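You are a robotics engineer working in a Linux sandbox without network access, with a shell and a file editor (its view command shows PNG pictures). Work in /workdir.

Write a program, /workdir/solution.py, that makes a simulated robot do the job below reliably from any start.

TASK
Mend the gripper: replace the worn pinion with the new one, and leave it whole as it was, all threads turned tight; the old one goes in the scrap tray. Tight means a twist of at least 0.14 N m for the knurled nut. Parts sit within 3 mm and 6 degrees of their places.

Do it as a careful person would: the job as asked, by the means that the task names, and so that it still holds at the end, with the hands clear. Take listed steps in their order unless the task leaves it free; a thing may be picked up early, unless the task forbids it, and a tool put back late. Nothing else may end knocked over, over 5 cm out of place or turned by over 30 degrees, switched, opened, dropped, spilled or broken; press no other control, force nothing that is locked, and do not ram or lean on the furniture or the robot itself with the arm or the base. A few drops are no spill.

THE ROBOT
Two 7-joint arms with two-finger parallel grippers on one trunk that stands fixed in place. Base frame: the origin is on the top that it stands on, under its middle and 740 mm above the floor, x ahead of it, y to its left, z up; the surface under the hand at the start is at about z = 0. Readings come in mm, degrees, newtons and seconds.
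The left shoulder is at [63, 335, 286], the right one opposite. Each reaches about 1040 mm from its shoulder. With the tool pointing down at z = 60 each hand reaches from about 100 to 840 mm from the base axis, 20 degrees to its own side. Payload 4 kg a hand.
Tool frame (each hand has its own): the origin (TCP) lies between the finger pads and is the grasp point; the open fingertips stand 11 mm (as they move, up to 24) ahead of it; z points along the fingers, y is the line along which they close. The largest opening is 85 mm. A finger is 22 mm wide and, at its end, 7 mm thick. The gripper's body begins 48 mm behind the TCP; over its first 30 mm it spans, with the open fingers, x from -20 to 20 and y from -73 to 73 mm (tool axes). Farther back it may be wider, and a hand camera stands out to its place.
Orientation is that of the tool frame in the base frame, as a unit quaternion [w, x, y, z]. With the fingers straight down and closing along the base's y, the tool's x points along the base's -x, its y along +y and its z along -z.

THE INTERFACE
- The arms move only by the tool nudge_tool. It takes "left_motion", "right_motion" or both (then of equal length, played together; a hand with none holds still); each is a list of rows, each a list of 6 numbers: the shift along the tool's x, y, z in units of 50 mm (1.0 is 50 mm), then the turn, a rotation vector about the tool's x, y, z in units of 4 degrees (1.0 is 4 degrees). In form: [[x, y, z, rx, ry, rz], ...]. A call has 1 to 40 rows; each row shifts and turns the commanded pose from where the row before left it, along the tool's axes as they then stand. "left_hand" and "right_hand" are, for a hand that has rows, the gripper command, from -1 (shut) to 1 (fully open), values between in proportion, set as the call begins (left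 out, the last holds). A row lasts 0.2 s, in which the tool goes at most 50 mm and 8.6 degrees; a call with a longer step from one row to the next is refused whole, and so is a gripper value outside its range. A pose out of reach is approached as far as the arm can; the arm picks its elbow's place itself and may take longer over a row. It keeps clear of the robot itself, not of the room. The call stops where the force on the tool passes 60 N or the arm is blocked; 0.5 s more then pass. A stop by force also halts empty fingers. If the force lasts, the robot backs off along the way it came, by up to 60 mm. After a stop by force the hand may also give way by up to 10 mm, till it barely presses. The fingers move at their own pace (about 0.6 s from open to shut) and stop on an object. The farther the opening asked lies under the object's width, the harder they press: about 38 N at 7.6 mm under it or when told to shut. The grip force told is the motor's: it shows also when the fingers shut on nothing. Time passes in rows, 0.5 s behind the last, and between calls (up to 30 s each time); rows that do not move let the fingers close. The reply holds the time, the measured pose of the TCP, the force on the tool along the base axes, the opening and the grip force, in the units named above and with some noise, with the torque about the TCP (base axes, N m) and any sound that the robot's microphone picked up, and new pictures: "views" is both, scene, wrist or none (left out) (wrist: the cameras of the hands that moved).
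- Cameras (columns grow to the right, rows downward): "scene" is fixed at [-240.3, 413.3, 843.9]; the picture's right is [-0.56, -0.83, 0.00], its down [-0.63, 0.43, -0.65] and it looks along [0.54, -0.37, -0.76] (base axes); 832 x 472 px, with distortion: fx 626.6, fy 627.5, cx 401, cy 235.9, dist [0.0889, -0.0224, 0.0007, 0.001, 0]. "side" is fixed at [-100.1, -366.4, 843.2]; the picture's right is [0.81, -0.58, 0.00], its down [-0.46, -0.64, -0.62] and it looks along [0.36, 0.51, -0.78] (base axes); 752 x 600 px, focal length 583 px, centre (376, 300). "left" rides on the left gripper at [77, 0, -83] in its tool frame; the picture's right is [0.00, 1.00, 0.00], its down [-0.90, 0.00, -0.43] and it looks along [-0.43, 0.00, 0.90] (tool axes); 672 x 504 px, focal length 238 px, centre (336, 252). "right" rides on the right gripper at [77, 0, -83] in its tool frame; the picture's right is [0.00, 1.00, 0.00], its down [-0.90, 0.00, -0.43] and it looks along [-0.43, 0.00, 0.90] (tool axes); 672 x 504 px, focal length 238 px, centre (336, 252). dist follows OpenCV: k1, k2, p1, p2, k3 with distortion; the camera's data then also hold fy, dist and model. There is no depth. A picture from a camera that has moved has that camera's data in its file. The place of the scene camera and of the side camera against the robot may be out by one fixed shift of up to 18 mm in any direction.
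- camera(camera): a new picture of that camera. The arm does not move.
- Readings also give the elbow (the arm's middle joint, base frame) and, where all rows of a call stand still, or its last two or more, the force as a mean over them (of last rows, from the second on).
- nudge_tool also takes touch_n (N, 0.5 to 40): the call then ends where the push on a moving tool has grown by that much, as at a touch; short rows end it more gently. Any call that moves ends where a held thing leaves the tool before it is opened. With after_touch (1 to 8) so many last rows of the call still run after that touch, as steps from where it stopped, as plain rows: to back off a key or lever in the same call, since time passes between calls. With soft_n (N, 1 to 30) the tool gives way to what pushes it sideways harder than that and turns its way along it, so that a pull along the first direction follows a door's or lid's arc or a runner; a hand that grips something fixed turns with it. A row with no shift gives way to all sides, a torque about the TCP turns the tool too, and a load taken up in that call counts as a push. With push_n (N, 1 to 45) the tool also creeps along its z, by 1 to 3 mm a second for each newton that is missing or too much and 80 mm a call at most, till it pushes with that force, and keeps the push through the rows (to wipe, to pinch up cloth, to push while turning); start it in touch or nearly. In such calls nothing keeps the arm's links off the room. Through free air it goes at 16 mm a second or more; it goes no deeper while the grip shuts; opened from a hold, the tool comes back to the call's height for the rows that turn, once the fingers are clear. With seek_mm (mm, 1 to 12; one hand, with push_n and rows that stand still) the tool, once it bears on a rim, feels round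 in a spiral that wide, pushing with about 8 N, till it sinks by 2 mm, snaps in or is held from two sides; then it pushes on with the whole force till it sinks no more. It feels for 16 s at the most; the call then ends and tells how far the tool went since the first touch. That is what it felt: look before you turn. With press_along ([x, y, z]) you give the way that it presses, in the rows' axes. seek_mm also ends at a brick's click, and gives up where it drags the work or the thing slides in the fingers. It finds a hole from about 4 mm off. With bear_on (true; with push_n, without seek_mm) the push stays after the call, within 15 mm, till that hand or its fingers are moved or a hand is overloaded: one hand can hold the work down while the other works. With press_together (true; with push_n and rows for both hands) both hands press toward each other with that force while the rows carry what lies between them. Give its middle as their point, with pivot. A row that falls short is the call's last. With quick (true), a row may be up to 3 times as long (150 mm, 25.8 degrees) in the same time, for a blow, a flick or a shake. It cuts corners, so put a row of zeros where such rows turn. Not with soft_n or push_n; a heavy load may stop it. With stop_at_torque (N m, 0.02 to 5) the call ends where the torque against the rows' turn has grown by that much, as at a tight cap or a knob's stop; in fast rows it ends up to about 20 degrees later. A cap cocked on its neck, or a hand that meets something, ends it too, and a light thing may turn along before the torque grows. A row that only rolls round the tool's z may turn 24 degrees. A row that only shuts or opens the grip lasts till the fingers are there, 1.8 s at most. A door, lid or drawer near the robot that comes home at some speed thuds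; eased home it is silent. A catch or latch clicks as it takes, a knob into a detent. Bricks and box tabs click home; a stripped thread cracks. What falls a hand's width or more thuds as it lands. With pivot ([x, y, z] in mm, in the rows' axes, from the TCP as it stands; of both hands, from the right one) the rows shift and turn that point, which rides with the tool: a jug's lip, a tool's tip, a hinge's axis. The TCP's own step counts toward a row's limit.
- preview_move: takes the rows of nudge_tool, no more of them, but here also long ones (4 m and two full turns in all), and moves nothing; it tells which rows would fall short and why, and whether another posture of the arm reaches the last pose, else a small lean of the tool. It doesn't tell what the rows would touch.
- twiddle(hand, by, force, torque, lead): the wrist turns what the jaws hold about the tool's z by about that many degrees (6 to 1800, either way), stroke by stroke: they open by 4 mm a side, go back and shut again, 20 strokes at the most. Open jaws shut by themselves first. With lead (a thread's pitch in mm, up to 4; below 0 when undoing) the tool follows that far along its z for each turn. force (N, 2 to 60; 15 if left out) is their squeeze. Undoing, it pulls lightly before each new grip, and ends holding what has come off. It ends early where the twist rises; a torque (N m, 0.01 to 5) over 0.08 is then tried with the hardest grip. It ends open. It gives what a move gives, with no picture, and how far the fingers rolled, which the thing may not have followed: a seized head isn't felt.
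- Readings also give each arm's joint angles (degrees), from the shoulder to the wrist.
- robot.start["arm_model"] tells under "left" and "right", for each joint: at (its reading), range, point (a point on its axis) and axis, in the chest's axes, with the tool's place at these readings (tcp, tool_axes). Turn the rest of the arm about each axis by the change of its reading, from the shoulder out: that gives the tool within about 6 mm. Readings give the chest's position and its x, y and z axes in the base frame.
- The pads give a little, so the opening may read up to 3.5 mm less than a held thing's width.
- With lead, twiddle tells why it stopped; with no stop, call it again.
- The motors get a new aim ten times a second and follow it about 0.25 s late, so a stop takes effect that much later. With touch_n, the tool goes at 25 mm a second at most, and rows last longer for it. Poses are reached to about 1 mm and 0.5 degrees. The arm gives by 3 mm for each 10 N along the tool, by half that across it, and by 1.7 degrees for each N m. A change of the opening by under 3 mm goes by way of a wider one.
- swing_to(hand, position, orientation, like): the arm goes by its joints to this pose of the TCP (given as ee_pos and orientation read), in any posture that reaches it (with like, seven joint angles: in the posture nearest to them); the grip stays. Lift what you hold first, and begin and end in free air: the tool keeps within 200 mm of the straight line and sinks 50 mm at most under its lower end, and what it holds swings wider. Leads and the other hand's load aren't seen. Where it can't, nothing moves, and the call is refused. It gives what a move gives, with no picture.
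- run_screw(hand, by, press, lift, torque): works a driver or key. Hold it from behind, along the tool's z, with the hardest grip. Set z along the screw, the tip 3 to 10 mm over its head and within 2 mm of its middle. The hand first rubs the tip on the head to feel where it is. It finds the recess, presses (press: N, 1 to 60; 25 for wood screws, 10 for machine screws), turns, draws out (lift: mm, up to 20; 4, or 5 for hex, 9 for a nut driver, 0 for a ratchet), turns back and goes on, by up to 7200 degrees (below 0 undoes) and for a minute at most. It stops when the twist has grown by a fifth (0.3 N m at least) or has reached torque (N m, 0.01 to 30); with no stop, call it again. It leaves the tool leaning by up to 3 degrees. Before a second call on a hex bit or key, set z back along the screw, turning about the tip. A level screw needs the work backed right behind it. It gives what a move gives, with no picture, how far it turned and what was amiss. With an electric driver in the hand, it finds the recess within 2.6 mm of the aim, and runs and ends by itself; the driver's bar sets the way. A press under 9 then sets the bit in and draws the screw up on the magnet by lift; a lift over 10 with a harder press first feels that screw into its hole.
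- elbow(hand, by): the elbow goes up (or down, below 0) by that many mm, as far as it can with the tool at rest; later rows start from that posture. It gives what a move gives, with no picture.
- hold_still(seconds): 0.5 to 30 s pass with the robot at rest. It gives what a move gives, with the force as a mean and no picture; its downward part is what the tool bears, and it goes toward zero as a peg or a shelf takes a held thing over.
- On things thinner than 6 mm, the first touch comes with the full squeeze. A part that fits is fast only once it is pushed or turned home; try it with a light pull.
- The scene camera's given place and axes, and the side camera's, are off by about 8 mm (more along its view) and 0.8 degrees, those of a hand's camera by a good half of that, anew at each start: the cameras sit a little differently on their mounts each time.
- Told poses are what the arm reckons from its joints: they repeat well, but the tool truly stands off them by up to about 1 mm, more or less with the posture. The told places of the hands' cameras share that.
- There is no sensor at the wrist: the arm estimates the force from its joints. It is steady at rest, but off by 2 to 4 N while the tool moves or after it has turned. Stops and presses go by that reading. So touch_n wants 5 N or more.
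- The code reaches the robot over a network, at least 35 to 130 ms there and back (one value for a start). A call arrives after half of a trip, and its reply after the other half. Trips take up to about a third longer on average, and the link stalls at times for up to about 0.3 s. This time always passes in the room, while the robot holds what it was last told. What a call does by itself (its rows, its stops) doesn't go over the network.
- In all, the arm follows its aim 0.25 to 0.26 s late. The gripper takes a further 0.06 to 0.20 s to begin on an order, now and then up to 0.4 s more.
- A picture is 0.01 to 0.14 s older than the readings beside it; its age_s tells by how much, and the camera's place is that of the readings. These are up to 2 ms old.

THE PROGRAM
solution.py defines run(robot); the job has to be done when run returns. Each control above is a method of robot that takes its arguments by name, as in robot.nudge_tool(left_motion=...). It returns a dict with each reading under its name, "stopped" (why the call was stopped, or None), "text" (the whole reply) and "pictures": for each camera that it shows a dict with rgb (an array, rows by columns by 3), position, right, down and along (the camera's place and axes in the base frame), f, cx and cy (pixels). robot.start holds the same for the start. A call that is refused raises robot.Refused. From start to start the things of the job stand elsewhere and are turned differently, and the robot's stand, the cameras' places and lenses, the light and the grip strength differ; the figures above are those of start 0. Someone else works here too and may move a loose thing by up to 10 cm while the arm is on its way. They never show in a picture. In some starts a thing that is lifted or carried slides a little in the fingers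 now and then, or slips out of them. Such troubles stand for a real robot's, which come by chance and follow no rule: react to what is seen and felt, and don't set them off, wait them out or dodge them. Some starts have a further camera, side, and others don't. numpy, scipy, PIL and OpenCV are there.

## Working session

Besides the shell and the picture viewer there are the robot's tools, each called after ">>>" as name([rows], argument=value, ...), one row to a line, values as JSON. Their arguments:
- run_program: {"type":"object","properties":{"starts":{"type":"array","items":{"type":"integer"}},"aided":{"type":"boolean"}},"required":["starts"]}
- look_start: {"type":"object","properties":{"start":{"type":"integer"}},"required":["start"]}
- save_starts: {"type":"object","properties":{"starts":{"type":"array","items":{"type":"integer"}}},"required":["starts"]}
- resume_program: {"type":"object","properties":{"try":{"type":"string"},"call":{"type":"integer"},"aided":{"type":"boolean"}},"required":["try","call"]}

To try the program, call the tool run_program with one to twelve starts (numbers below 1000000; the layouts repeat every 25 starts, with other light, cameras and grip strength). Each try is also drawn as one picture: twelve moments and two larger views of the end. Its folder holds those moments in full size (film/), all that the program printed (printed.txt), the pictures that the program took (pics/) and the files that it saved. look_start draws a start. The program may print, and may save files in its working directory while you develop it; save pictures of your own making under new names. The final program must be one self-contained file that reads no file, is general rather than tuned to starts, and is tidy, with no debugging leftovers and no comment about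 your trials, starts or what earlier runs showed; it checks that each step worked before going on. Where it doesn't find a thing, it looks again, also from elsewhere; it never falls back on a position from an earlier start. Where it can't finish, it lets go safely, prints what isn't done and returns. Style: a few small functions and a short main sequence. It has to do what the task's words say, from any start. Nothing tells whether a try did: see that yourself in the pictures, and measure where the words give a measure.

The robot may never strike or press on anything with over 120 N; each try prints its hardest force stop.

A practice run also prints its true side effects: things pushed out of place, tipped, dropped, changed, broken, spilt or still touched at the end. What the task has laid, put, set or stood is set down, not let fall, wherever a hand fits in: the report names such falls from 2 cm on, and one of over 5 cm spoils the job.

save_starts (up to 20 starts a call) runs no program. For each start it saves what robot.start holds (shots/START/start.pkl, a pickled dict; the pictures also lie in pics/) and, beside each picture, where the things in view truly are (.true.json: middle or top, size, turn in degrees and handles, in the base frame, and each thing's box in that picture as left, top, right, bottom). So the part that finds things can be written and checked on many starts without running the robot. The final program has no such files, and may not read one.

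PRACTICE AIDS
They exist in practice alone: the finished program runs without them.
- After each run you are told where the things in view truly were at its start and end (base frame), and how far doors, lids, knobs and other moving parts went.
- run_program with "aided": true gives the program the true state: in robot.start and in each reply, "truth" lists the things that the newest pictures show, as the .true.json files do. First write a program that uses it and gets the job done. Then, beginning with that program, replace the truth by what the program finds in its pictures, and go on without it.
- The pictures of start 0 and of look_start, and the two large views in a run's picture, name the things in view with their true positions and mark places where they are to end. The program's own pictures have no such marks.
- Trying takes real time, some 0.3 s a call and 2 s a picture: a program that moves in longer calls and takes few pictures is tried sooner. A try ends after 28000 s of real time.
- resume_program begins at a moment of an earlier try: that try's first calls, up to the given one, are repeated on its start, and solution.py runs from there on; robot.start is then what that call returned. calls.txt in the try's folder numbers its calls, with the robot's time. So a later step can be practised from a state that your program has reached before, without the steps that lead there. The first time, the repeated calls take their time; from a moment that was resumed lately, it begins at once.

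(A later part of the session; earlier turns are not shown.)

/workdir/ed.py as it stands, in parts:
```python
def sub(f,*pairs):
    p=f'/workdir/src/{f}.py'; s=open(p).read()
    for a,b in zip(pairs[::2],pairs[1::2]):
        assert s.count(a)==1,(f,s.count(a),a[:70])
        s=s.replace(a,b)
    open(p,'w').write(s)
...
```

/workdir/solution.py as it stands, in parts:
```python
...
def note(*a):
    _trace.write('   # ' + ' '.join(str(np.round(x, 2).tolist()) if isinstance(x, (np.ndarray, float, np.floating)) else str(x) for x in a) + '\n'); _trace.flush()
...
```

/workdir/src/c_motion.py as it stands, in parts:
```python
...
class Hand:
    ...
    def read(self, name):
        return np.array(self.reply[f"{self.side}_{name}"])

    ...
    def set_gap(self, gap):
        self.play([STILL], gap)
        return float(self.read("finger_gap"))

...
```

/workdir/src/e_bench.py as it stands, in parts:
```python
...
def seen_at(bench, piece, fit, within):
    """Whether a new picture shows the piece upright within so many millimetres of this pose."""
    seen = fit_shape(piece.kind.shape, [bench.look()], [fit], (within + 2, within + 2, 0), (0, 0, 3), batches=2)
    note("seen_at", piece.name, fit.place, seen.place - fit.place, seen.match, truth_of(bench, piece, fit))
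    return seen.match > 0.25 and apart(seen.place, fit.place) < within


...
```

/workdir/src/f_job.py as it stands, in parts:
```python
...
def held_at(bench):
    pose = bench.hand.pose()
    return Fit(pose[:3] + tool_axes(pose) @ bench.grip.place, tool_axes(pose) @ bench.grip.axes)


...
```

```bash
cd /workdir && cat src/f_job.py
```

```text
# ---------------------------------------------------------------- taking and setting down

def seat_of(bench, piece):
    return Fit(bench.housing.carry(np.array([piece.stud * STUD, 0, piece.kind.seat])), bench.housing.axes)


def is_mounted(bench, piece):
    """Whether the piece stands on its axle or stud, home or not."""
    seat = seat_of(bench, piece).place
    return piece.fit.tilt < 10 and apart(piece.fit.place, seat) < 3 and piece.fit.place[2] > seat[2] - 3


def working_yaw(bench):
    easy = bench.hands["right"].easy_yaw(bench.housing.place)
    return easy + min((wrap(bench.housing.yaw + slant - easy, 180) for slant in (-SLANT, SLANT)), key=abs)


def square_grasp(kind, place, yaw):
    return pose_at(place + UP * (FINGERTIP - kind.hold), yaw)


def upright_pitch(axis):
    """The pitch of the hand at which this direction of the tool frame points up; 0 if it runs from finger to finger."""
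    return np.degrees(np.arctan2(axis[0], -axis[2])) * (abs(axis[1]) < 0.7)


def beyond_range(pitch):
    return abs(pitch - np.clip(pitch, *PITCH_RANGE))


def deepest_grip(piece, handle, axes, floor):
    """Where the fingertips of a hand so turned cover most of the handle's core, and how much they lack (0 to 3)."""
    core, width = handle.core, handle.span
    tips = core.mean(axis=0) + np.mgrid[-12:13:2, 0:1, -5:10].reshape(3, -1).T @ axes.T
    opened = tips[:, None] + (hand_points(width + PLAY)[0] - FINGERTIP * UP) @ axes.T
    blocked = (opened[..., 2] < np.maximum(floor(opened), piece.hull[:, 2].min() + 1.4)).any(axis=1)
    pads = [(x, side * (width / 2 + 1.5), z) for x in range(-11, 12, 2) for side in (-1, 1) for z in (0, -5, -10, -15)]
    pads = (tips[:, None] + pads @ axes.T - piece.fit.place) @ piece.fit.axes
    for margin in (-2, 2) if abs(axes[:, 1] @ piece.fit.axes[:, 2]) < 0.2 else ():
        blocked |= piece.kind.shape.holds(pads + margin * UP).any(axis=1)
    x, _, z = ((core - tips[:, None]) @ axes).T
    lacks = 3 - np.clip(np.minimum(11 - abs(x), -z), 0, 3).mean(axis=0) * ~blocked
    best = np.argmin(lacks + 0.02 * abs(x.mean(axis=0)) - 0.001 * z.mean(axis=0))
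    return tips[best], lacks[best]


def grasps(bench, piece, handle):
    """Poses that take a loose piece, with costs that favour a deep, square grip from which it can be stood up."""
    relief = ndimage.maximum_filter(bench.relief(), 2)
    for yaw, pitch in itertools.product(handle.yaws, PITCHES):
        axes = tool_axes(pose_at(piece.middle, yaw, pitch))
        tip, lack = deepest_grip(piece, handle, axes, lambda points: bench.standing_at(points, relief) + 1)
        pose, axis = pose_at(tip - FINGERTIP * axes[:, 2], yaw, pitch), piece.fit.axes[:, 2] @ axes
        level = upright_pitch(axis)
        effort = 0.3 * abs(level) + beyond_range(level) + 30 * (beyond_range(level) > STEADY) + 100 * abs(axis[1])
        if lack < 2.5:
            yield pose, 5 * lack + effort + 25 * sum(np.abs(wrap(pose - miss)).max() < 25 for miss in piece.misses)


def close_on(bench, piece, pose, width):
    """Go down round the piece and grip it."""
    hand = bench.hand
    if hand.feel_to(pose[2], step=4, force=8) > pose[2] + 2.5:
        raise Mishap("the fingers met something on their way down")
    if not -4 < hand.set_gap(width - 9) - width < 1.7:
        raise Mishap("the fingers did not close on it")
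    axes, bench.width = tool_axes(pose), width
    bench.grip = Fit((piece.fit.place - hand.read("ee_pos")) @ axes, axes.T @ piece.fit.axes)
    bench.grip.place[1] -= bench.grip.carry(-UP * piece.kind.height / 2)[1]  # the fingers centre it


def is_held(bench):
    hand = bench.hand
    return bench.load and hand.read("finger_force") > 5 and -4 < hand.read("finger_gap") - bench.width < 2.2


def check_grip(bench):
    if not is_held(bench):
        raise Mishap("it is no longer in the fingers")


def lift(bench, piece, by):
    """Raise the gripped piece slowly and make sure that it came along."""
    bench.load, piece.seated = piece, False
    goal = bench.hand.aim[2] + by
    if bench.hand.feel_to(goal, step=4, force=15) < goal - 3:
        bench.load = None
        raise Mishap("it is stuck")
    check_grip(bench)


def let_go(bench):
    """Open the fingers a little and draw them up."""
    hand, bench.load = bench.hand, None
    hand.set_gap(max(hand.read("finger_gap") + 10, 26))
    hand.move([raised(hand.aim, min(45, max(0, 330 - hand.aim[2])))], step=15)


def take_out(bench, piece):
    """Lift a piece off the axle or the studs."""
    pose = bench.hand.unwound(square_grasp(piece.kind, piece.fit.place, working_yaw(bench)))
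    if not bench.travel(pose, piece.kind.width + 9, hover=piece.kind.hold + 12):
        raise Trouble("the housing is out of reach")
    close_on(bench, piece, pose, piece.kind.width)
    lift(bench, piece, piece.kind.lead + 6)


def pick_up(bench, piece):
    ways = [(handle, *zip(*options)) for handle in piece.handles() if (options := list(grasps(bench, piece, handle)))]
    bench.upset |= apart(piece.middle, bench.housing.place) < 60
    for handle, poses, costs in sorted(ways, key=lambda way: min(way[2])):
        for hand in bench.hands_for(piece.middle):
            bench.use(hand)
            pose = bench.reach(poses, handle.span + PLAY, hover=26, costs=np.array(costs), target=piece)
            if pose is not None:
                piece.misses.append(pose)
                close_on(bench, piece, pose, handle.width)
                lift(bench, piece, 20)
                return piece.misses.clear()
    raise Mishap("the hands cannot get at it")


def take(bench, piece):
    """Get a piece into the hand, off the housing or from wherever it lies."""
    if not piece.seated:
        locate(bench, piece)
    if is_mounted(bench, piece):
        bench.use(bench.hands["right"])
        (unscrew if piece.kind is NUT else take_out)(bench, piece)
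    else:
        pick_up(bench, piece)


def take_squarely(bench, piece):
    """Get a piece into the right hand, upright and from straight above; if need be, stand it somewhere better first."""
    for _ in range(5):
        take(bench, piece)
        if bench.hand.side == "right" and abs(bench.hand.aim[4]) < 3 and piece.fit.tilt < 1:
            return
        put_aside(bench)
    raise Mishap("it does not stand up")


def held_at(bench):
    pose = bench.hand.pose()
    return Fit(pose[:3] + tool_axes(pose) @ bench.grip.place, tool_axes(pose) @ bench.grip.axes)


def placings(bench, point, leans):
    """Poses that set the piece in the hand on the point: upright, or else on its side and handy for the next grasp."""
    yaws, pitch = YAWS, upright_pitch(bench.grip.axes[:, 2])
    if beyond_range(pitch) > STEADY:
        next_grasps = [pose_at(point + 28 * UP, yaw, PITCH_RANGE[0]) for yaw in YAWS]
        yaws = [pose[3] + 180 * (pitch < 0) for pose in bench.ranked(bench.hand, next_grasps, 36)[:12]] or YAWS
        pitch -= np.copysign(90, pitch)
    poses = np.array([pose_at(point, yaw, np.clip(pitch, *PITCH_RANGE) + lean) for yaw in yaws for lean in leans])
    hull, fingers = (points @ tool_axes(poses).mT for points in
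                     (bench.grip.carry(bench.load.kind.shape.hull), hand_points(bench.width)[0]))
    poses[:, :3] -= np.c_[hull[..., :2].mean(axis=1), np.hstack([hull, fingers])[..., 2].min(axis=1)]
    return poses


def set_down(bench, points, leans=(0,)):
    """Set the piece in the hand on the first of these points that it reaches."""
    hand, piece = bench.hand, bench.load
    for point in points:
        pose = bench.reach(placings(bench, point, leans), hover=18)
        if pose is not None:
            break
    else:
        raise Mishap("there is no place to set it down")
    check_grip(bench)
    if hand.feel_to(pose[2] - 6, force=5) > pose[2] + 2:  # an early stop may be the arm's own friction
        hand.feel_to(pose[2] - 6, force=5)
    note("set_down", piece.name, point, hand.aim[2] - pose[2])
    if hand.aim[2] > pose[2] + 10:
        bench.ground.bare[apart(bench.ground.points, point) < 20] = False
        raise Mishap("something is in the way")
    piece.fit = Fit(point + UP * piece.kind.height, turn(UP * held_at(bench).yaw))
    let_go(bench)
    if not seen_at(bench, piece, piece.fit, within=5):
        locate(bench, piece)


def free_spots(bench, piece):
    """Other bare places on the mat that the right hand reaches well, the roomiest and nearest to the housing first."""
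    points, heights = bench.ground.points, bench.heights()
    room = ndimage.distance_transform_edt(heights == 0) * Ground.CELL - piece.kind.radius
    headroom = ndimage.distance_transform_edt(heights < 100) * Ground.CELL
    headroom = np.minimum(headroom, apart(points, bench.hands["left"].base) - 70)
    stretch = apart(points, bench.hands["right"].base)
    merit = (np.minimum(room, 35) + 0.3 * np.minimum(headroom, 110) + 0.2 * np.minimum(points[..., 0], 120)
             - 0.05 * apart(points, bench.housing.place))
    merit[(room < 5) | (stretch < 280) | (stretch > 620) | (apart(points, piece.middle) < 50)] = -np.inf
    for _ in range(20):
        spot = points[np.unravel_index(np.argmax(merit), merit.shape)]
        if np.isfinite(merit.max()):
            yield spot
        merit[apart(points, spot) < 50] = -np.inf


def put_aside(bench):
    set_down(bench, free_spots(bench, bench.load))


def free_hand(bench):
    """After a mishap: set down what the hand still holds, or keep in mind where it was lost, and draw back."""
    for _ in range(2):
        with contextlib.suppress(Mishap):
            if is_held(bench):
                return put_aside(bench)
    if is_held(bench):
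        bench.hand.feel_to(FINGERTIP)
    if bench.load:
        lost, piece = held_at(bench), bench.load
        below = bench.heights(without=piece)[bench.ground.cell(lost.place)]
        z = piece.kind.height + 0.6 * below * (below > Ground.CLUTTER)
        piece.fit, seat = Fit(at_height(lost.place, z), turn(UP * lost.yaw)), seat_of(bench, piece)
        if apart(lost.place, seat.place) < 8:
            piece.fit = Fit(seat.place + 3 * UP, seat.axes)
    let_go(bench)


# ---------------------------------------------------------------- fitting and screwing

def stands_on_teeth(piece, above_seat):
    return piece.kind is NEW_PINION and 6 < above_seat < 14


def slide_on(bench, piece, yaw, short=0.0):
    """Lower the piece in the hand on to its axle or stud, to `short` above its seat; returns how far it stays off that."""
    hand, seat, hover = bench.hand, seat_of(bench, piece), piece.kind.lead - short + 6
    pose = hand.unwound(pose_at(seat.place + short * UP, yaw))
    pose[:3] -= tool_axes(pose) @ bench.grip.place
    if not bench.travel(pose, hover=hover):
        raise Trouble("the housing is out of reach")
    check_grip(bench)
    note("in_hand", seen_at(bench, piece, held_at(bench), 3))
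    hand.feel_to(pose[2] - 3)
    note("slide_on", piece.name, pose, hand.aim[2] - pose[2])
    if hand.aim[2] > pose[2] + 1.5 and not stands_on_teeth(piece, hand.aim[2] - pose[2]):
        hand.play([STILL] * 3, push_n=7, seek_mm=3)
        hand.aim = hand.pose()
    for twist in (7, -7, 14):
        if stands_on_teeth(piece, hand.aim[2] - pose[2]):
            hand.move([raised(hand.aim, 3), raised(pose, 14) + [0, 0, 0, twist, 0, 0]])
            hand.feel_to(pose[2] - 3)
    check_grip(bench)
    if hand.aim[2] > pose[2] + min(piece.kind.lead / 3, 5):
        hand.move([raised(hand.aim, pose[2] + hover + 4 - hand.aim[2])], step=5)
        raise Mishap("it does not go on")
    piece.fit = seat
    return hand.aim[2] - pose[2]


def confirm_seated(bench, piece, in_doubt=False):
    seat = seat_of(bench, piece)
    if in_doubt or not seen_at(bench, piece, seat, within=1.6):
        locate(bench, piece)
        if np.abs(piece.fit.place - seat.place).max() > 2.2 or piece.fit.tilt > 6:
            raise Mishap("it does not sit home")
    piece.fit, piece.seated = seat, True


def centre_racks(bench):
    """Bring the racks back to their places by closing the fingers on each jaw."""
    bench.use(bench.hands["right"])
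    for side in (-1, 1):
        top = bench.housing.carry(np.array([0, side * JAW, 73 + FINGERTIP]))
        pose = bench.reach([pose_at(top, bench.housing.yaw + half_turn) for half_turn in (0, 180)], gap=30, hover=14)
        if pose is not None and bench.hand.feel_to(pose[2], force=8) < pose[2] + 2:
            note("jaw", bench.hand.set_gap(0), bench.hand.read("force"))
        let_go(bench)
    bench.upset = False


def stroke(hand, by, squeeze):
    """Grip the nut and roll the wrist."""
    if abs(hand.set_gap(NUT.width - squeeze) - NUT.width) > 3:
        raise Mishap("it is not between the fingers")
    hand.move([hand.aim + [0, 0, 0, by, 0, 0]])


def wind_back(hand, pose):
    hand.set_gap(NUT.width + 8)
    hand.move([hand.aim + [0, 0, 0, pose[3] - hand.aim[3], 0, 0], pose])


def comes_free(hand):
    """Pull a little at the gripped nut: the arm gives if the thread still holds."""
    start, aim = hand.read("ee_pos")[2], hand.aim
    hand.play(rows_between(aim, raised(aim, 5), 1.7) + [STILL])
    hand.aim = raised(aim, 5)
    note("pull", hand.read("ee_pos")[2] - start, hand.read("force"))
    if hand.read("ee_pos")[2] > start + 3:
        return True
    hand.move([aim])
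    return False


def unscrew(bench, nut):
    """Turn a nut off its stud, stroke by stroke, and lift it."""
    hand, undone = bench.hand, np.clip(nut.fit.place[2] - NUT.seat, 0, THREAD)
    pose = square_grasp(NUT, nut.fit.place, hand.easy_yaw(nut.fit.place))
    if not bench.travel(pose, NUT.width + 10, hover=NUT.hold + 10):
        raise Trouble("the housing is out of reach")
    pose[3] -= STROKE / 2
    hand.move([raised(pose, NUT.hold + 10)])
    close_on(bench, nut, pose, NUT.width)
    for turns in undone + np.arange(1, 16) * STROKE / 360:
        stroke(hand, STROKE, 9)
        if turns > THREAD and comes_free(hand):
            return lift(bench, nut, 10)
        wind_back(hand, raised(pose, min(turns, THREAD) - undone))
    raise Mishap("it does not come off")


def run_down(hand, seat):
    """Turn the nut that has been set on its stud down with a light grip, then tighten it."""
    start = square_grasp(NUT, seat.place + (THREAD - 0.3) * UP, hand.easy_yaw(seat.place) + STROKE / 2)
    hand.move([raised(start, -1.2) - [0, 0, 0, STROKE / 2, 0, 0]])
    stroke(hand, -STROKE / 2, 9)
    for turns in (np.arange(8) + 0.5) * STROKE / 360:
        wind_back(hand, raised(start, -turns))
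        stroke(hand, -STROKE, 4)
    wind_back(hand, square_grasp(NUT, seat.place + UP, hand.easy_yaw(seat.place)))
    for _ in range(2):
        hand.reply = hand.robot.twiddle(hand=hand.side, by=900, lead=1.0, torque=TIGHTENING)
        hand.aim = hand.pose()
        if "torque" in (hand.reply["stopped"] or ""):
            return
    raise Mishap("it does not come tight")


# ---------------------------------------------------------------- the job

def fetch(bench, piece):
    """Find the spare part, and bring it near if it is not well within the right hand's reach."""
    locate(bench, piece)
    if bench.hand.side == "left" or apart(piece.fit.place, bench.hands["right"].base) > 620:
        pick_up(bench, piece)
        put_aside(bench)


def take_off(bench, piece):
    """Park a piece on the mat, unless it has already come to lie there."""
    if not piece.seated:
        locate(bench, piece)
    if bench.heights(without=piece)[bench.ground.cell(piece.middle)] > 0:
        take(bench, piece)
        put_aside(bench)


def scrap(bench, piece):
    tray = find_tray(bench)
    take(bench, piece)
    outward = heading(bearing_of(tray.place - bench.hand.base))
    set_down(bench, [at_height(tray.place, 4) + 18 * outward], leans=(0, -7, -14, -21))
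    tray = find_tray(bench)
    note("in_tray", (piece.middle - tray.place) @ tray.axes)
    if np.any(np.abs((piece.middle - tray.place) @ tray.axes) > np.array(TRAY) / 2 + [-2, -2, 4]):
        raise Mishap("it is not in the tray")


def fit_in(bench, piece):
    """Put a piece on the axle, its teeth or holes in line, and see that it is home."""
    if bench.upset:
        take_off(bench, piece)
        centre_racks(bench)
    take_squarely(bench, piece)
    yaw = working_yaw(bench)
    if piece.kind.period:
        lead = held_at(bench).yaw - bench.hand.pose()[3]
        ideal = yaw if piece.kind is NEW_PINION else bench.hand.easy_yaw(bench.housing.place)
        yaw = ideal + wrap(bench.housing.yaw - lead - ideal, piece.kind.period)
    left_over = slide_on(bench, piece, yaw)
    let_go(bench)
    confirm_seated(bench, piece, in_doubt=left_over > 1.8)


def screw_on(bench, nut):
    take_squarely(bench, nut)
    seat = seat_of(bench, nut)
    slide_on(bench, nut, bench.hand.easy_yaw(seat.place), short=THREAD - 0.3)
    bench.load = None
    run_down(bench.hand, seat)
    let_go(bench)
    confirm_seated(bench, nut)


def persist(bench, step, piece):
    """Do a step; after a mishap, look where the piece is now and begin the step again."""
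    for _ in range(8):
        try:
            return step(bench, piece)
        except (Mishap, bench.robot.Refused) as mishap:
            print(f"The {piece.name}: {mishap}.")
            note("MISHAP", piece.name, mishap)
            piece.seated = False
            bench.upset |= apart(bench.hand.aim, bench.housing.place) < 60
            with contextlib.suppress(Mishap, bench.robot.Refused):
                free_hand(bench)
    raise Trouble(f"the {piece.name} gives trouble again and again")


def run(robot):
    bench = Bench(robot)
    nuts = [Piece("first nut", NUT, stud=-1), Piece("second nut", NUT, stud=1)]
    bridge, bearing = Piece("bridge", BRIDGE), Piece("bearing", BEARING)
    worn, new = Piece("worn pinion", WORN_PINION), Piece("new pinion", NEW_PINION)
    bench.pieces = [*nuts, bridge, bearing, worn, new]
    steps = [(fetch, new), *((take_off, piece) for piece in (*nuts, bridge, bearing)), (scrap, worn),
             *((fit_in, piece) for piece in (new, bearing, bridge)), *((screw_on, nut) for nut in nuts)]
    try:
        survey(bench)
        for piece in (*nuts, bridge, bearing, worn):
            piece.fit, piece.seated = seat_of(bench, piece), True
        while steps:
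            persist(bench, *steps[0])
            steps.pop(0)
    except (Trouble, robot.Refused) as trouble:
        undone = ", ".join(f"{step.__name__.replace('_', ' ')} the {piece.name}" for step, piece in steps)
        print(f"Stopped, because {trouble}. Not done: {undone}.")
        with contextlib.suppress(Trouble, robot.Refused):
            free_hand(bench)
    with contextlib.suppress(Trouble, robot.Refused):
        bench.travel(bench.hand.home())
```

```bash
cd /workdir && cat ed.py && cat > e16.py <<'EOF'
from ed import *
sub('src/f_job.py', '''            note("jaw", bench.hand.set_gap(0), bench.hand.read("force"))
''', '''            bench.hand.set_gap(0)
''')
sub('src/f_job.py', '''    note("in_hand", seen_at(bench, piece, held_at(bench), 3))
''', '')
EOF
python e16.py
cat > final.sh <<'EOF'
#!/bin/bash
# final build: no notes, no development wrapper
cd /workdir; cat src/a_base.py src/b_vision.py src/c_motion.py src/d_parts.py src/e_bench.py src/f_job.py | grep -v '^ *note(' > solution.py
python -m py_compile solution.py && wc -l solution.py; python -m pyflakes solution.py 2>/dev/null; grep -n 'note\|truth' solution.py
EOF
chmod +x final.sh; ./final.sh; cat ev.sh tr.sh; awk 'length>125' solution.py | wc -l
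```

```text
def sub(f,*pairs):
    p=f'/workdir/src/{f}.py'; s=open(p).read()
    for a,b in zip(pairs[::2],pairs[1::2]):
        assert s.count(a)==1,(f,s.count(a),a[:70])
        s=s.replace(a,b)
    open(p,'w').write(s)
def between(f,a,b,new):
    p=f'/workdir/src/{f}.py'; s=open(p).read()
    assert s.count(a)==1,(f,s.count(a),a)
    i=s.index(a); j=s.index(b,i+1) if b else len(s)
    open(p,'w').write(s[:i]+new+s[j:])
#!/bin/bash
# ev.sh run [from] [to]: the notes, with the last call number
awk -v a=${2:-0} -v b=${3:-99999} '$1+0>0{n=$1} /#/&&n>=a&&n<=b{sub(/^ *# /,""); print n": "$0}' /workdir/runs/$1/trace.txt | grep -v ": lid\|: pull\|in_hand\|: tray\|: upright\|calibration" | sed -E 's/([0-9]\.[0-9][0-9])[0-9]+/\1/g; s/, /,/g' | cut -c1-${W:-170}
#!/bin/bash
# tr.sh run from to : compact trace
awk -v a=$2 -v b=$3 '$1+0>0{n=$1} n>=a&&n<=b' /workdir/runs/$1/trace.txt | grep -v " camer \| previ .*every row" | sed -e 's/ Mz[-0-9.]*//' -e "s/'right_hand'/rh/; s/'left_hand'/lh/; s/'touch_n'/tn/; s/; the commanded pose.*one//; s/ nudge//" | ( [ -z "$J" ] && sed -e 's/ J\[[^]]*\]//' || cat ) | cut -c1-${W:-210}
8Traceback (most recent call last):
  File "/workdir/e16.py", line 2, in <module>
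    sub('src/f_job.py', '''            note("jaw", bench.hand.set_gap(0), bench.hand.read("force"))
    ~~~^^^^^^^^^^^^^^^^^^^^^^^^^^^^^^^^^^^^^^^^^^^^^^^^^^^^^^^^^^^^^^^^^^^^^^^^^^^^^^^^^^^^^^^^^^^^
    ''', '''            bench.hand.set_gap(0)
    ^^^^^^^^^^^^^^^^^^^^^^^^^^^^^^^^^^^^^^^^^
    ''')
    ^^^^
  File "/workdir/ed.py", line 2, in sub
    p=f'/workdir/src/{f}.py'; s=open(p).read()
                                ~~~~^^^
FileNotFoundError: [Errno 2] No such file or directory: '/workdir/src/src/f_job.py.py'
Sorry: IndentationError: expected an indented block after 'if' statement on line 1215 (solution.py, line 1216)
```

```bash
cd /workdir && sed -i "s#'src/f_job.py'#'f_job'#" e16.py && python e16.py && ./final.sh; awk 'length>125' solution.py | wc -l
```

```text
1368 solution.py
8
```

>>> run_program(starts=[100,101,102,103,104,105,106,107,108,109,110,111])

```text
start 100: the program ran to its end; ended at 792 s after 390 calls; force stops 0; side effects: none; picture: runs/022_start100/film.png
truly, at the start (base frame, mm): gripper housing middle [216.0, 82.0, 34.0], turned -49.0 degrees; finger rack middle [217.0, 70.0, 52.0], turned -49.0 degrees; finger rack middle [214.0, 94.0, 52.0], turned 131.0 degrees; pinion middle [31.0, 81.0, 11.0], turned 100.0 degrees; bearing bridge middle [216.0, 82.0, 61.0], turned -49.0 degrees; knurled nut middle [188.0, 58.0, 73.0], turned -49.0 degrees; knurled nut middle [244.0, 107.0, 73.0], turned -49.0 degrees; worn pinion middle [216.0, 82.0, 37.0], turned -49.0 degrees; scrap tray top [200.0, -170.0, 4.0], turned 90.0 degrees; leaflet middle [466.0, 98.0, 133.0], turned -80.0 degrees; scrap tray middle [200.0, -170.0, 8.0], turned -90.0 degrees; spares dish middle [200.0, 320.0, 8.0], turned -90.0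 degrees
truly, at the end (base frame, mm): gripper housing middle [216.0, 82.0, 34.0], turned -49.0 degrees; finger rack middle [218.0, 70.0, 52.0], turned -48.0 degrees; finger rack middle [214.0, 94.0, 52.0], turned 132.0 degrees; pinion middle [215.0, 82.0, 37.0], turned 76.0 degrees; bearing bridge middle [215.0, 82.0, 61.0], turned -49.0 degrees; knurled nut middle [188.0, 57.0, 73.0], turned -153.0 degrees; knurled nut middle [244.0, 106.0, 73.0], turned -151.0 degrees; worn pinion middle [213.0, -156.0, 15.0], turned -110.0 degrees; scrap tray top [200.0, -170.0, 4.0], turned 90.0 degrees; spares dish middle [200.0, 320.0, 8.0], turned -90.0 degrees

start 101: the program ran to its end; ended at 973 s after 472 calls; force stops 0; side effects: none; picture: runs/022_start101/film.png
truly, at the start (base frame, mm): gripper housing middle [162.0, 69.0, 34.0], turned -97.0 degrees; finger rack middle [154.0, 60.0, 52.0], turned -97.0 degrees; finger rack middle [170.0, 78.0, 52.0], turned 83.0 degrees; pinion middle [284.0, 13.0, 11.0], turned 133.0 degrees; bearing bridge middle [162.0, 69.0, 61.0], turned -97.0 degrees; knurled nut middle [125.0, 73.0, 73.0], turned -97.0 degrees; knurled nut middle [199.0, 64.0, 73.0], turned -97.0 degrees; worn pinion middle [162.0, 69.0, 37.0], turned -97.0 degrees; scrap tray top [200.0, -170.0, 4.0], turned 90.0 degrees; leaflet middle [430.0, 1.0, 133.0], turned -89.0 degrees; scrap tray middle [200.0, -170.0, 8.0], turned -90.0 degrees; spares dish middle [200.0, 320.0, 8.0], turned -90.0 degrees
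truly, at the end (base frame, mm): gripper housing middle [162.0, 69.0, 34.0], turned -97.0 degrees; finger rack middle [155.0, 59.0, 52.0], turned -97.0 degrees; finger rack middle [170.0, 79.0, 52.0], turned 83.0 degrees; pinion middle [162.0, 69.0, 37.0], turned 118.0 degrees; bearing bridge middle [162.0, 69.0, 61.0], turned -97.0 degrees; knurled nut middle [126.0, 73.0, 73.0], turned 156.0 degrees; knurled nut middle [199.0, 64.0, 73.0], turned 167.0 degrees; worn pinion middle [214.0, -156.0, 15.0], turned -111.0 degrees; scrap tray top [200.0, -170.0, 4.0], turned 90.0 degrees; spares dish middle [200.0, 320.0, 8.0], turned -90.0 degrees
The bridge: it slipped out of the fingers.
The bridge: it slipped out of the fingers.
The new pinion: it slipped out of the fingers.

start 102: the program ran to its end; ended at 824 s after 389 calls; force stops 0; side effects: none; picture: runs/022_start102/film.png
truly, at the start (base frame, mm): gripper housing middle [245.0, 79.0, 34.0], turned -98.0 degrees; finger rack middle [237.0, 70.0, 52.0], turned -98.0 degrees; finger rack middle [253.0, 88.0, 52.0], turned 82.0 degrees; pinion middle [103.0, 35.0, 11.0], turned 48.0 degrees; bearing bridge middle [245.0, 79.0, 61.0], turned -98.0 degrees; knurled nut middle [208.0, 84.0, 73.0], turned -98.0 degrees; knurled nut middle [281.0, 73.0, 73.0], turned -98.0 degrees; worn pinion middle [245.0, 79.0, 37.0], turned -98.0 degrees; scrap tray top [200.0, -170.0, 4.0], turned 90.0 degrees; leaflet middle [459.0, 138.0, 133.0], turned -89.0 degrees; spares dish middle [200.0, 320.0, 8.0], turned -90.0 degrees; scrap tray middle [200.0, -170.0, 8.0], turned -90.0 degrees
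truly, at the end (base frame, mm): gripper housing middle [245.0, 78.0, 34.0], turned -98.0 degrees; finger rack middle [237.0, 70.0, 52.0], turned -98.0 degrees; finger rack middle [253.0, 87.0, 52.0], turned 82.0 degrees; pinion middle [245.0, 78.0, 37.0], turned 22.0 degrees; bearing bridge middle [244.0, 79.0, 61.0], turned -98.0 degrees; knurled nut middle [208.0, 84.0, 73.0], turned 132.0 degrees; knurled nut middle [281.0, 73.0, 73.0], turned 163.0 degrees; worn pinion middle [214.0, -156.0, 15.0], turned -111.0 degrees; scrap tray top [200.0, -170.0, 4.0], turned 90.0 degrees; spares dish middle [200.0, 320.0, 8.0], turned -90.0 degrees; leaflet middle [459.0, 138.0, 133.0], turned -89.0 degrees

start 103: the program ran to its end; ended at 815 s after 383 calls; force stops 0; side effects: none; picture: runs/022_start103/film.png
truly, at the start (base frame, mm): gripper housing middle [170.0, 81.0, 34.0], turned -66.0 degrees; finger rack middle [168.0, 70.0, 52.0], turned -66.0 degrees; finger rack middle [172.0, 93.0, 52.0], turned 114.0 degrees; pinion middle [211.0, 454.0, 11.0], turned -27.0 degrees; bearing bridge middle [170.0, 81.0, 61.0], turned -66.0 degrees; knurled nut middle [136.0, 67.0, 73.0], turned -66.0 degrees; knurled nut middle [204.0, 96.0, 73.0], turned -66.0 degrees; worn pinion middle [170.0, 81.0, 37.0], turned -66.0 degrees; scrap tray top [200.0, -170.0, 4.0], turned 90.0 degrees; leaflet middle [431.0, 104.0, 133.0], turned -84.0 degrees; scrap tray middle [200.0, -170.0, 8.0], turned -90.0 degrees; spares dish middle [200.0, 320.0, 8.0], turned -90.0 degrees
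truly, at the end (base frame, mm): gripper housing middle [170.0, 81.0, 34.0], turned -67.0 degrees; finger rack middle [168.0, 70.0, 52.0], turned -67.0 degrees; finger rack middle [173.0, 92.0, 52.0], turned 113.0 degrees; pinion middle [170.0, 81.0, 37.0], turned 19.0 degrees; bearing bridge middle [171.0, 81.0, 61.0], turned -66.0 degrees; knurled nut middle [136.0, 67.0, 73.0], turned -163.0 degrees; knurled nut middle [204.0, 96.0, 73.0], turned -164.0 degrees; worn pinion middle [213.0, -156.0, 15.0], turned -111.0 degrees; scrap tray top [200.0, -170.0, 4.0], turned 90.0 degrees; spares dish middle [200.0, 320.0, 8.0], turned -90.0 degrees

start 104: the program ran to its end; ended at 850 s after 400 calls; force stops 0; side effects: none; picture: runs/022_start104/film.png
truly, at the start (base frame, mm): gripper housing middle [238.0, 39.0, 34.0], turned -74.0 degrees; finger rack middle [234.0, 28.0, 52.0], turned -74.0 degrees; finger rack middle [241.0, 51.0, 52.0], turned 106.0 degrees; pinion middle [124.0, 96.0, 11.0], turned 12.0 degrees; bearing bridge middle [238.0, 39.0, 61.0], turned -74.0 degrees; knurled nut middle [202.0, 29.0, 73.0], turned -74.0 degrees; knurled nut middle [273.0, 49.0, 73.0], turned -74.0 degrees; worn pinion middle [238.0, 39.0, 37.0], turned -74.0 degrees; scrap tray top [200.0, -170.0, 4.0], turned 90.0 degrees; leaflet middle [464.0, 52.0, 133.0], turned -94.0 degrees; scrap tray middle [200.0, -170.0, 8.0], turned -90.0 degrees; spares dish middle [200.0, 320.0, 8.0], turned -90.0 degrees
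truly, at the end (base frame, mm): gripper housing middle [238.0, 39.0, 34.0], turned -74.0 degrees; finger rack middle [234.0, 29.0, 52.0], turned -75.0 degrees; finger rack middle [242.0, 50.0, 52.0], turned 106.0 degrees; pinion middle [238.0, 40.0, 37.0], turned 11.0 degrees; bearing bridge middle [238.0, 40.0, 61.0], turned -75.0 degrees; knurled nut middle [202.0, 29.0, 73.0], turned 132.0 degrees; knurled nut middle [273.0, 49.0, 73.0], turned -175.0 degrees; worn pinion middle [214.0, -157.0, 15.0], turned -111.0 degrees; scrap tray top [200.0, -170.0, 4.0], turned 90.0 degrees; spares dish middle [200.0, 320.0, 8.0], turned -90.0 degrees

start 105: the program ran to its end; ended at 815 s after 370 calls; force stops 0; side effects: none; picture: runs/022_start105/film.png
truly, at the start (base frame, mm): gripper housing middle [156.0, 67.0, 34.0], turned -101.0 degrees; finger rack middle [147.0, 59.0, 52.0], turned -101.0 degrees; finger rack middle [164.0, 76.0, 52.0], turned 79.0 degrees; pinion middle [201.0, 208.0, 11.0], turned 6.0 degrees; bearing bridge middle [156.0, 67.0, 61.0], turned -101.0 degrees; knurled nut middle [120.0, 74.0, 73.0], turned -101.0 degrees; knurled nut middle [192.0, 60.0, 73.0], turned -101.0 degrees; worn pinion middle [156.0, 67.0, 37.0], turned -101.0 degrees; scrap tray top [200.0, -170.0, 4.0], turned 90.0 degrees; leaflet middle [435.0, 100.0, 133.0], turned -90.0 degrees; spares dish middle [200.0, 320.0, 8.0], turned -90.0 degrees; scrap tray middle [200.0, -170.0, 8.0], turned -90.0 degrees
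truly, at the end (base frame, mm): gripper housing middle [156.0, 67.0, 34.0], turned -102.0 degrees; finger rack middle [148.0, 60.0, 52.0], turned -102.0 degrees; finger rack middle [165.0, 74.0, 52.0], turned 79.0 degrees; pinion middle [156.0, 67.0, 37.0], turned -19.0 degrees; bearing bridge middle [156.0, 67.0, 61.0], turned -101.0 degrees; knurled nut middle [120.0, 74.0, 73.0], turned -162.0 degrees; knurled nut middle [192.0, 59.0, 73.0], turned 148.0 degrees; worn pinion middle [215.0, -156.0, 15.0], turned -112.0 degrees; scrap tray top [200.0, -170.0, 4.0], turned 90.0 degrees; spares dish middle [200.0, 320.0, 8.0], turned -90.0 degrees

start 106: the program ran to its end; ended at 848 s after 401 calls; force stops 0; side effects: none; picture: runs/022_start106/film.png
truly, at the start (base frame, mm): gripper housing middle [225.0, 49.0, 34.0], turned -66.0 degrees; finger rack middle [223.0, 37.0, 52.0], turned -66.0 degrees; finger rack middle [227.0, 60.0, 52.0], turned 114.0 degrees; pinion middle [57.0, 242.0, 11.0], turned 130.0 degrees; bearing bridge middle [225.0, 49.0, 61.0], turned -66.0 degrees; knurled nut middle [191.0, 34.0, 73.0], turned -66.0 degrees; knurled nut middle [259.0, 64.0, 73.0], turned -66.0 degrees; worn pinion middle [225.0, 49.0, 37.0], turned -66.0 degrees; scrap tray top [200.0, -170.0, 4.0], turned 90.0 degrees; leaflet middle [474.0, 37.0, 133.0], turned -98.0 degrees; spares dish middle [200.0, 320.0, 8.0], turned -90.0 degrees; scrap tray middle [200.0, -170.0, 8.0], turned -90.0 degrees
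truly, at the end (base frame, mm): gripper housing middle [225.0, 49.0, 34.0], turned -66.0 degrees; finger rack middle [223.0, 37.0, 52.0], turned -66.0 degrees; finger rack middle [227.0, 60.0, 52.0], turned 114.0 degrees; pinion middle [225.0, 49.0, 37.0], turned 144.0 degrees; bearing bridge middle [225.0, 49.0, 61.0], turned -66.0 degrees; knurled nut middle [191.0, 34.0, 73.0], turned -157.0 degrees; knurled nut middle [259.0, 64.0, 73.0], turned -166.0 degrees; worn pinion middle [215.0, -157.0, 15.0], turned -114.0 degrees; scrap tray top [200.0, -170.0, 4.0], turned 90.0 degrees; spares dish middle [200.0, 320.0, 8.0], turned -90.0 degrees

start 107: the program ran to its end; ended at 800 s after 377 calls; force stops 0; side effects: none; picture: runs/022_start107/film.png
truly, at the start (base frame, mm): gripper housing middle [162.0, -32.0, 34.0], turned -66.0 degrees; finger rack middle [160.0, -43.0, 52.0], turned -66.0 degrees; finger rack middle [163.0, -20.0, 52.0], turned 114.0 degrees; pinion middle [284.0, 146.0, 11.0], turned -23.0 degrees; bearing bridge middle [162.0, -32.0, 61.0], turned -66.0 degrees; knurled nut middle [128.0, -47.0, 73.0], turned -66.0 degrees; knurled nut middle [195.0, -16.0, 73.0], turned -66.0 degrees; worn pinion middle [162.0, -32.0, 37.0], turned -66.0 degrees; scrap tray top [200.0, -270.0, 4.0], turned 90.0 degrees; leaflet middle [460.0, -59.0, 133.0], turned -80.0 degrees; scrap tray middle [200.0, -270.0, 8.0], turned -90.0 degrees
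truly, at the end (base frame, mm): gripper housing middle [162.0, -32.0, 34.0], turned -66.0 degrees; finger rack middle [160.0, -44.0, 52.0], turned -66.0 degrees; finger rack middle [164.0, -20.0, 52.0], turned 114.0 degrees; pinion middle [162.0, -31.0, 37.0], turned 24.0 degrees; bearing bridge middle [162.0, -31.0, 61.0], turned -66.0 degrees; knurled nut middle [128.0, -47.0, 73.0], turned -163.0 degrees; knurled nut middle [196.0, -17.0, 73.0], turned -151.0 degrees; worn pinion middle [221.0, -262.0, 15.0], turned -127.0 degrees; scrap tray top [200.0, -270.0, 4.0], turned 90.0 degrees; scrap tray middle [200.0, -270.0, 8.0], turned -90.0 degrees; spares dish middle [200.0, 220.0, 8.0], turned -90.0 degrees

start 108: the program ran to its end; ended at 779 s after 378 calls; force stops 0; side effects: none; picture: runs/022_start108/film.png
truly, at the start (base frame, mm): gripper housing middle [192.0, 58.0, 34.0], turned -117.0 degrees; finger rack middle [182.0, 52.0, 52.0], turned -117.0 degrees; finger rack middle [202.0, 63.0, 52.0], turned 63.0 degrees; pinion middle [26.0, 106.0, 11.0], turned 90.0 degrees; bearing bridge middle [192.0, 58.0, 61.0], turned -117.0 degrees; knurled nut middle [159.0, 74.0, 73.0], turned -117.0 degrees; knurled nut middle [225.0, 41.0, 73.0], turned -117.0 degrees; worn pinion middle [192.0, 58.0, 37.0], turned -117.0 degrees; scrap tray top [200.0, -170.0, 4.0], turned 90.0 degrees; leaflet middle [457.0, -12.0, 133.0], turned -100.0 degrees; scrap tray middle [200.0, -170.0, 8.0], turned -90.0 degrees; spares dish middle [200.0, 320.0, 8.0], turned -90.0 degrees
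truly, at the end (base frame, mm): gripper housing middle [192.0, 57.0, 34.0], turned -117.0 degrees; finger rack middle [181.0, 51.0, 52.0], turned -117.0 degrees; finger rack middle [203.0, 64.0, 52.0], turned 63.0 degrees; pinion middle [192.0, 57.0, 37.0], turned 34.0 degrees; bearing bridge middle [192.0, 56.0, 61.0], turned -117.0 degrees; knurled nut middle [159.0, 74.0, 73.0], turned 175.0 degrees; knurled nut middle [225.0, 40.0, 73.0], turned 141.0 degrees; worn pinion middle [214.0, -157.0, 15.0], turned -159.0 degrees; scrap tray top [200.0, -170.0, 4.0], turned 90.0 degrees; spares dish middle [200.0, 320.0, 8.0], turned -90.0 degrees

start 109: the program ran to its end; ended at 780 s after 392 calls; force stops 0; side effects: none; picture: runs/022_start109/film.png
truly, at the start (base frame, mm): gripper housing middle [166.0, 46.0, 34.0], turned -101.0 degrees; finger rack middle [158.0, 37.0, 52.0], turned -101.0 degrees; finger rack middle [174.0, 54.0, 52.0], turned 79.0 degrees; pinion middle [98.0, 229.0, 11.0], turned 16.0 degrees; bearing bridge middle [166.0, 46.0, 61.0], turned -101.0 degrees; knurled nut middle [130.0, 52.0, 73.0], turned -101.0 degrees; knurled nut middle [202.0, 39.0, 73.0], turned -101.0 degrees; worn pinion middle [166.0, 46.0, 37.0], turned -101.0 degrees; leaflet middle [468.0, -15.0, 133.0], turned -99.0 degrees; spares dish middle [200.0, 220.0, 8.0], turned -90.0 degrees; scrap tray middle [200.0, -270.0, 8.0], turned -90.0 degrees
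truly, at the end (base frame, mm): gripper housing middle [166.0, 45.0, 34.0], turned -100.0 degrees; finger rack middle [158.0, 37.0, 52.0], turned -100.0 degrees; finger rack middle [174.0, 54.0, 52.0], turned 80.0 degrees; pinion middle [166.0, 46.0, 37.0], turned 50.0 degrees; bearing bridge middle [166.0, 46.0, 61.0], turned -100.0 degrees; knurled nut middle [130.0, 52.0, 73.0], turned -154.0 degrees; knurled nut middle [202.0, 38.0, 73.0], turned 179.0 degrees; worn pinion middle [220.0, -264.0, 15.0], turned -141.0 degrees; scrap tray middle [200.0, -270.0, 8.0], turned -90.0 degrees; spares dish middle [200.0, 220.0, 8.0], turned -90.0 degrees
The new pinion: it slipped out of the fingers.

start 110: the program ran to its end; ended at 721 s after 1603 calls; force stops 0; side effects: none; picture: runs/022_start110/film.png
truly, at the start (base frame, mm): gripper housing middle [211.0, 74.0, 34.0], turned -108.0 degrees; finger rack middle [202.0, 66.0, 52.0], turned -108.0 degrees; finger rack middle [221.0, 81.0, 52.0], turned 72.0 degrees; pinion middle [116.0, 221.0, 11.0], turned -149.0 degrees; bearing bridge middle [211.0, 74.0, 61.0], turned -108.0 degrees; knurled nut middle [176.0, 85.0, 73.0], turned -108.0 degrees; knurled nut middle [247.0, 63.0, 73.0], turned -108.0 degrees; worn pinion middle [211.0, 74.0, 37.0], turned -108.0 degrees; scrap tray top [200.0, -170.0, 4.0], turned 90.0 degrees; leaflet middle [448.0, 11.0, 133.0], turned -103.0 degrees; spares dish middle [200.0, 320.0, 8.0], turned -90.0 degrees; scrap tray middle [200.0, -170.0, 8.0], turned -90.0 degrees
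truly, at the end (base frame, mm): gripper housing middle [212.0, 74.0, 34.0], turned -108.0 degrees; finger rack middle [202.0, 66.0, 52.0], turned -108.0 degrees; finger rack middle [221.0, 81.0, 52.0], turned 72.0 degrees; pinion middle [116.0, 220.0, 11.0], turned -143.0 degrees; ball bearing middle [306.0, 189.0, 4.0], turned -90.0 degrees; bearing bridge middle [341.0, -303.0, 9.0], turned -151.0 degrees; knurled nut middle [120.0, 142.0, 15.0], turned -164.0 degrees; knurled nut middle [244.0, 207.0, 15.0], turned -168.0 degrees; worn pinion middle [214.0, -156.0, 15.0], turned -111.0 degrees; scrap tray top [200.0, -170.0, 4.0], turned 90.0 degrees; spares dish middle [200.0, 320.0, 8.0], turned -90.0 degrees
Stopped, because the housing is out of reach. Not done: fit in the new pinion, fit in the bearing, fit in the bridge, screw on the first nut, screw on the second nut.

start 111: the program ran to its end; ended at 838 s after 394 calls; force stops 0; side effects: none; picture: runs/022_start111/film.png
truly, at the start (base frame, mm): gripper housing middle [198.0, -13.0, 34.0], turned -94.0 degrees; finger rack middle [190.0, -22.0, 52.0], turned -94.0 degrees; finger rack middle [205.0, -3.0, 52.0], turned 86.0 degrees; pinion middle [77.0, 57.0, 11.0], turned -145.0 degrees; bearing bridge middle [197.0, -13.0, 61.0], turned -94.0 degrees; knurled nut middle [161.0, -10.0, 73.0], turned -94.0 degrees; knurled nut middle [234.0, -16.0, 73.0], turned -94.0 degrees; worn pinion middle [197.0, -13.0, 37.0], turned -94.0 degrees; scrap tray top [200.0, -270.0, 4.0], turned 90.0 degrees; leaflet middle [382.0, -157.0, 133.0], turned -92.0 degrees
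truly, at the end (base frame, mm): gripper housing middle [198.0, -13.0, 34.0], turned -95.0 degrees; finger rack middle [190.0, -22.0, 52.0], turned -94.0 degrees; finger rack middle [205.0, -4.0, 52.0], turned 86.0 degrees; pinion middle [198.0, -13.0, 37.0], turned -155.0 degrees; bearing bridge middle [197.0, -13.0, 61.0], turned -95.0 degrees; knurled nut middle [161.0, -10.0, 73.0], turned 176.0 degrees; knurled nut middle [235.0, -16.0, 73.0], turned 154.0 degrees; worn pinion middle [221.0, -263.0, 15.0], turned -81.0 degrees; scrap tray top [200.0, -270.0, 4.0], turned 90.0 degrees; leaflet middle [382.0, -157.0, 133.0], turned -92.0 degrees; scrap tray middle [200.0, -270.0, 8.0], turned -90.0 degrees; spares dish middle [200.0, 220.0, 8.0], turned -90.0 degrees
```

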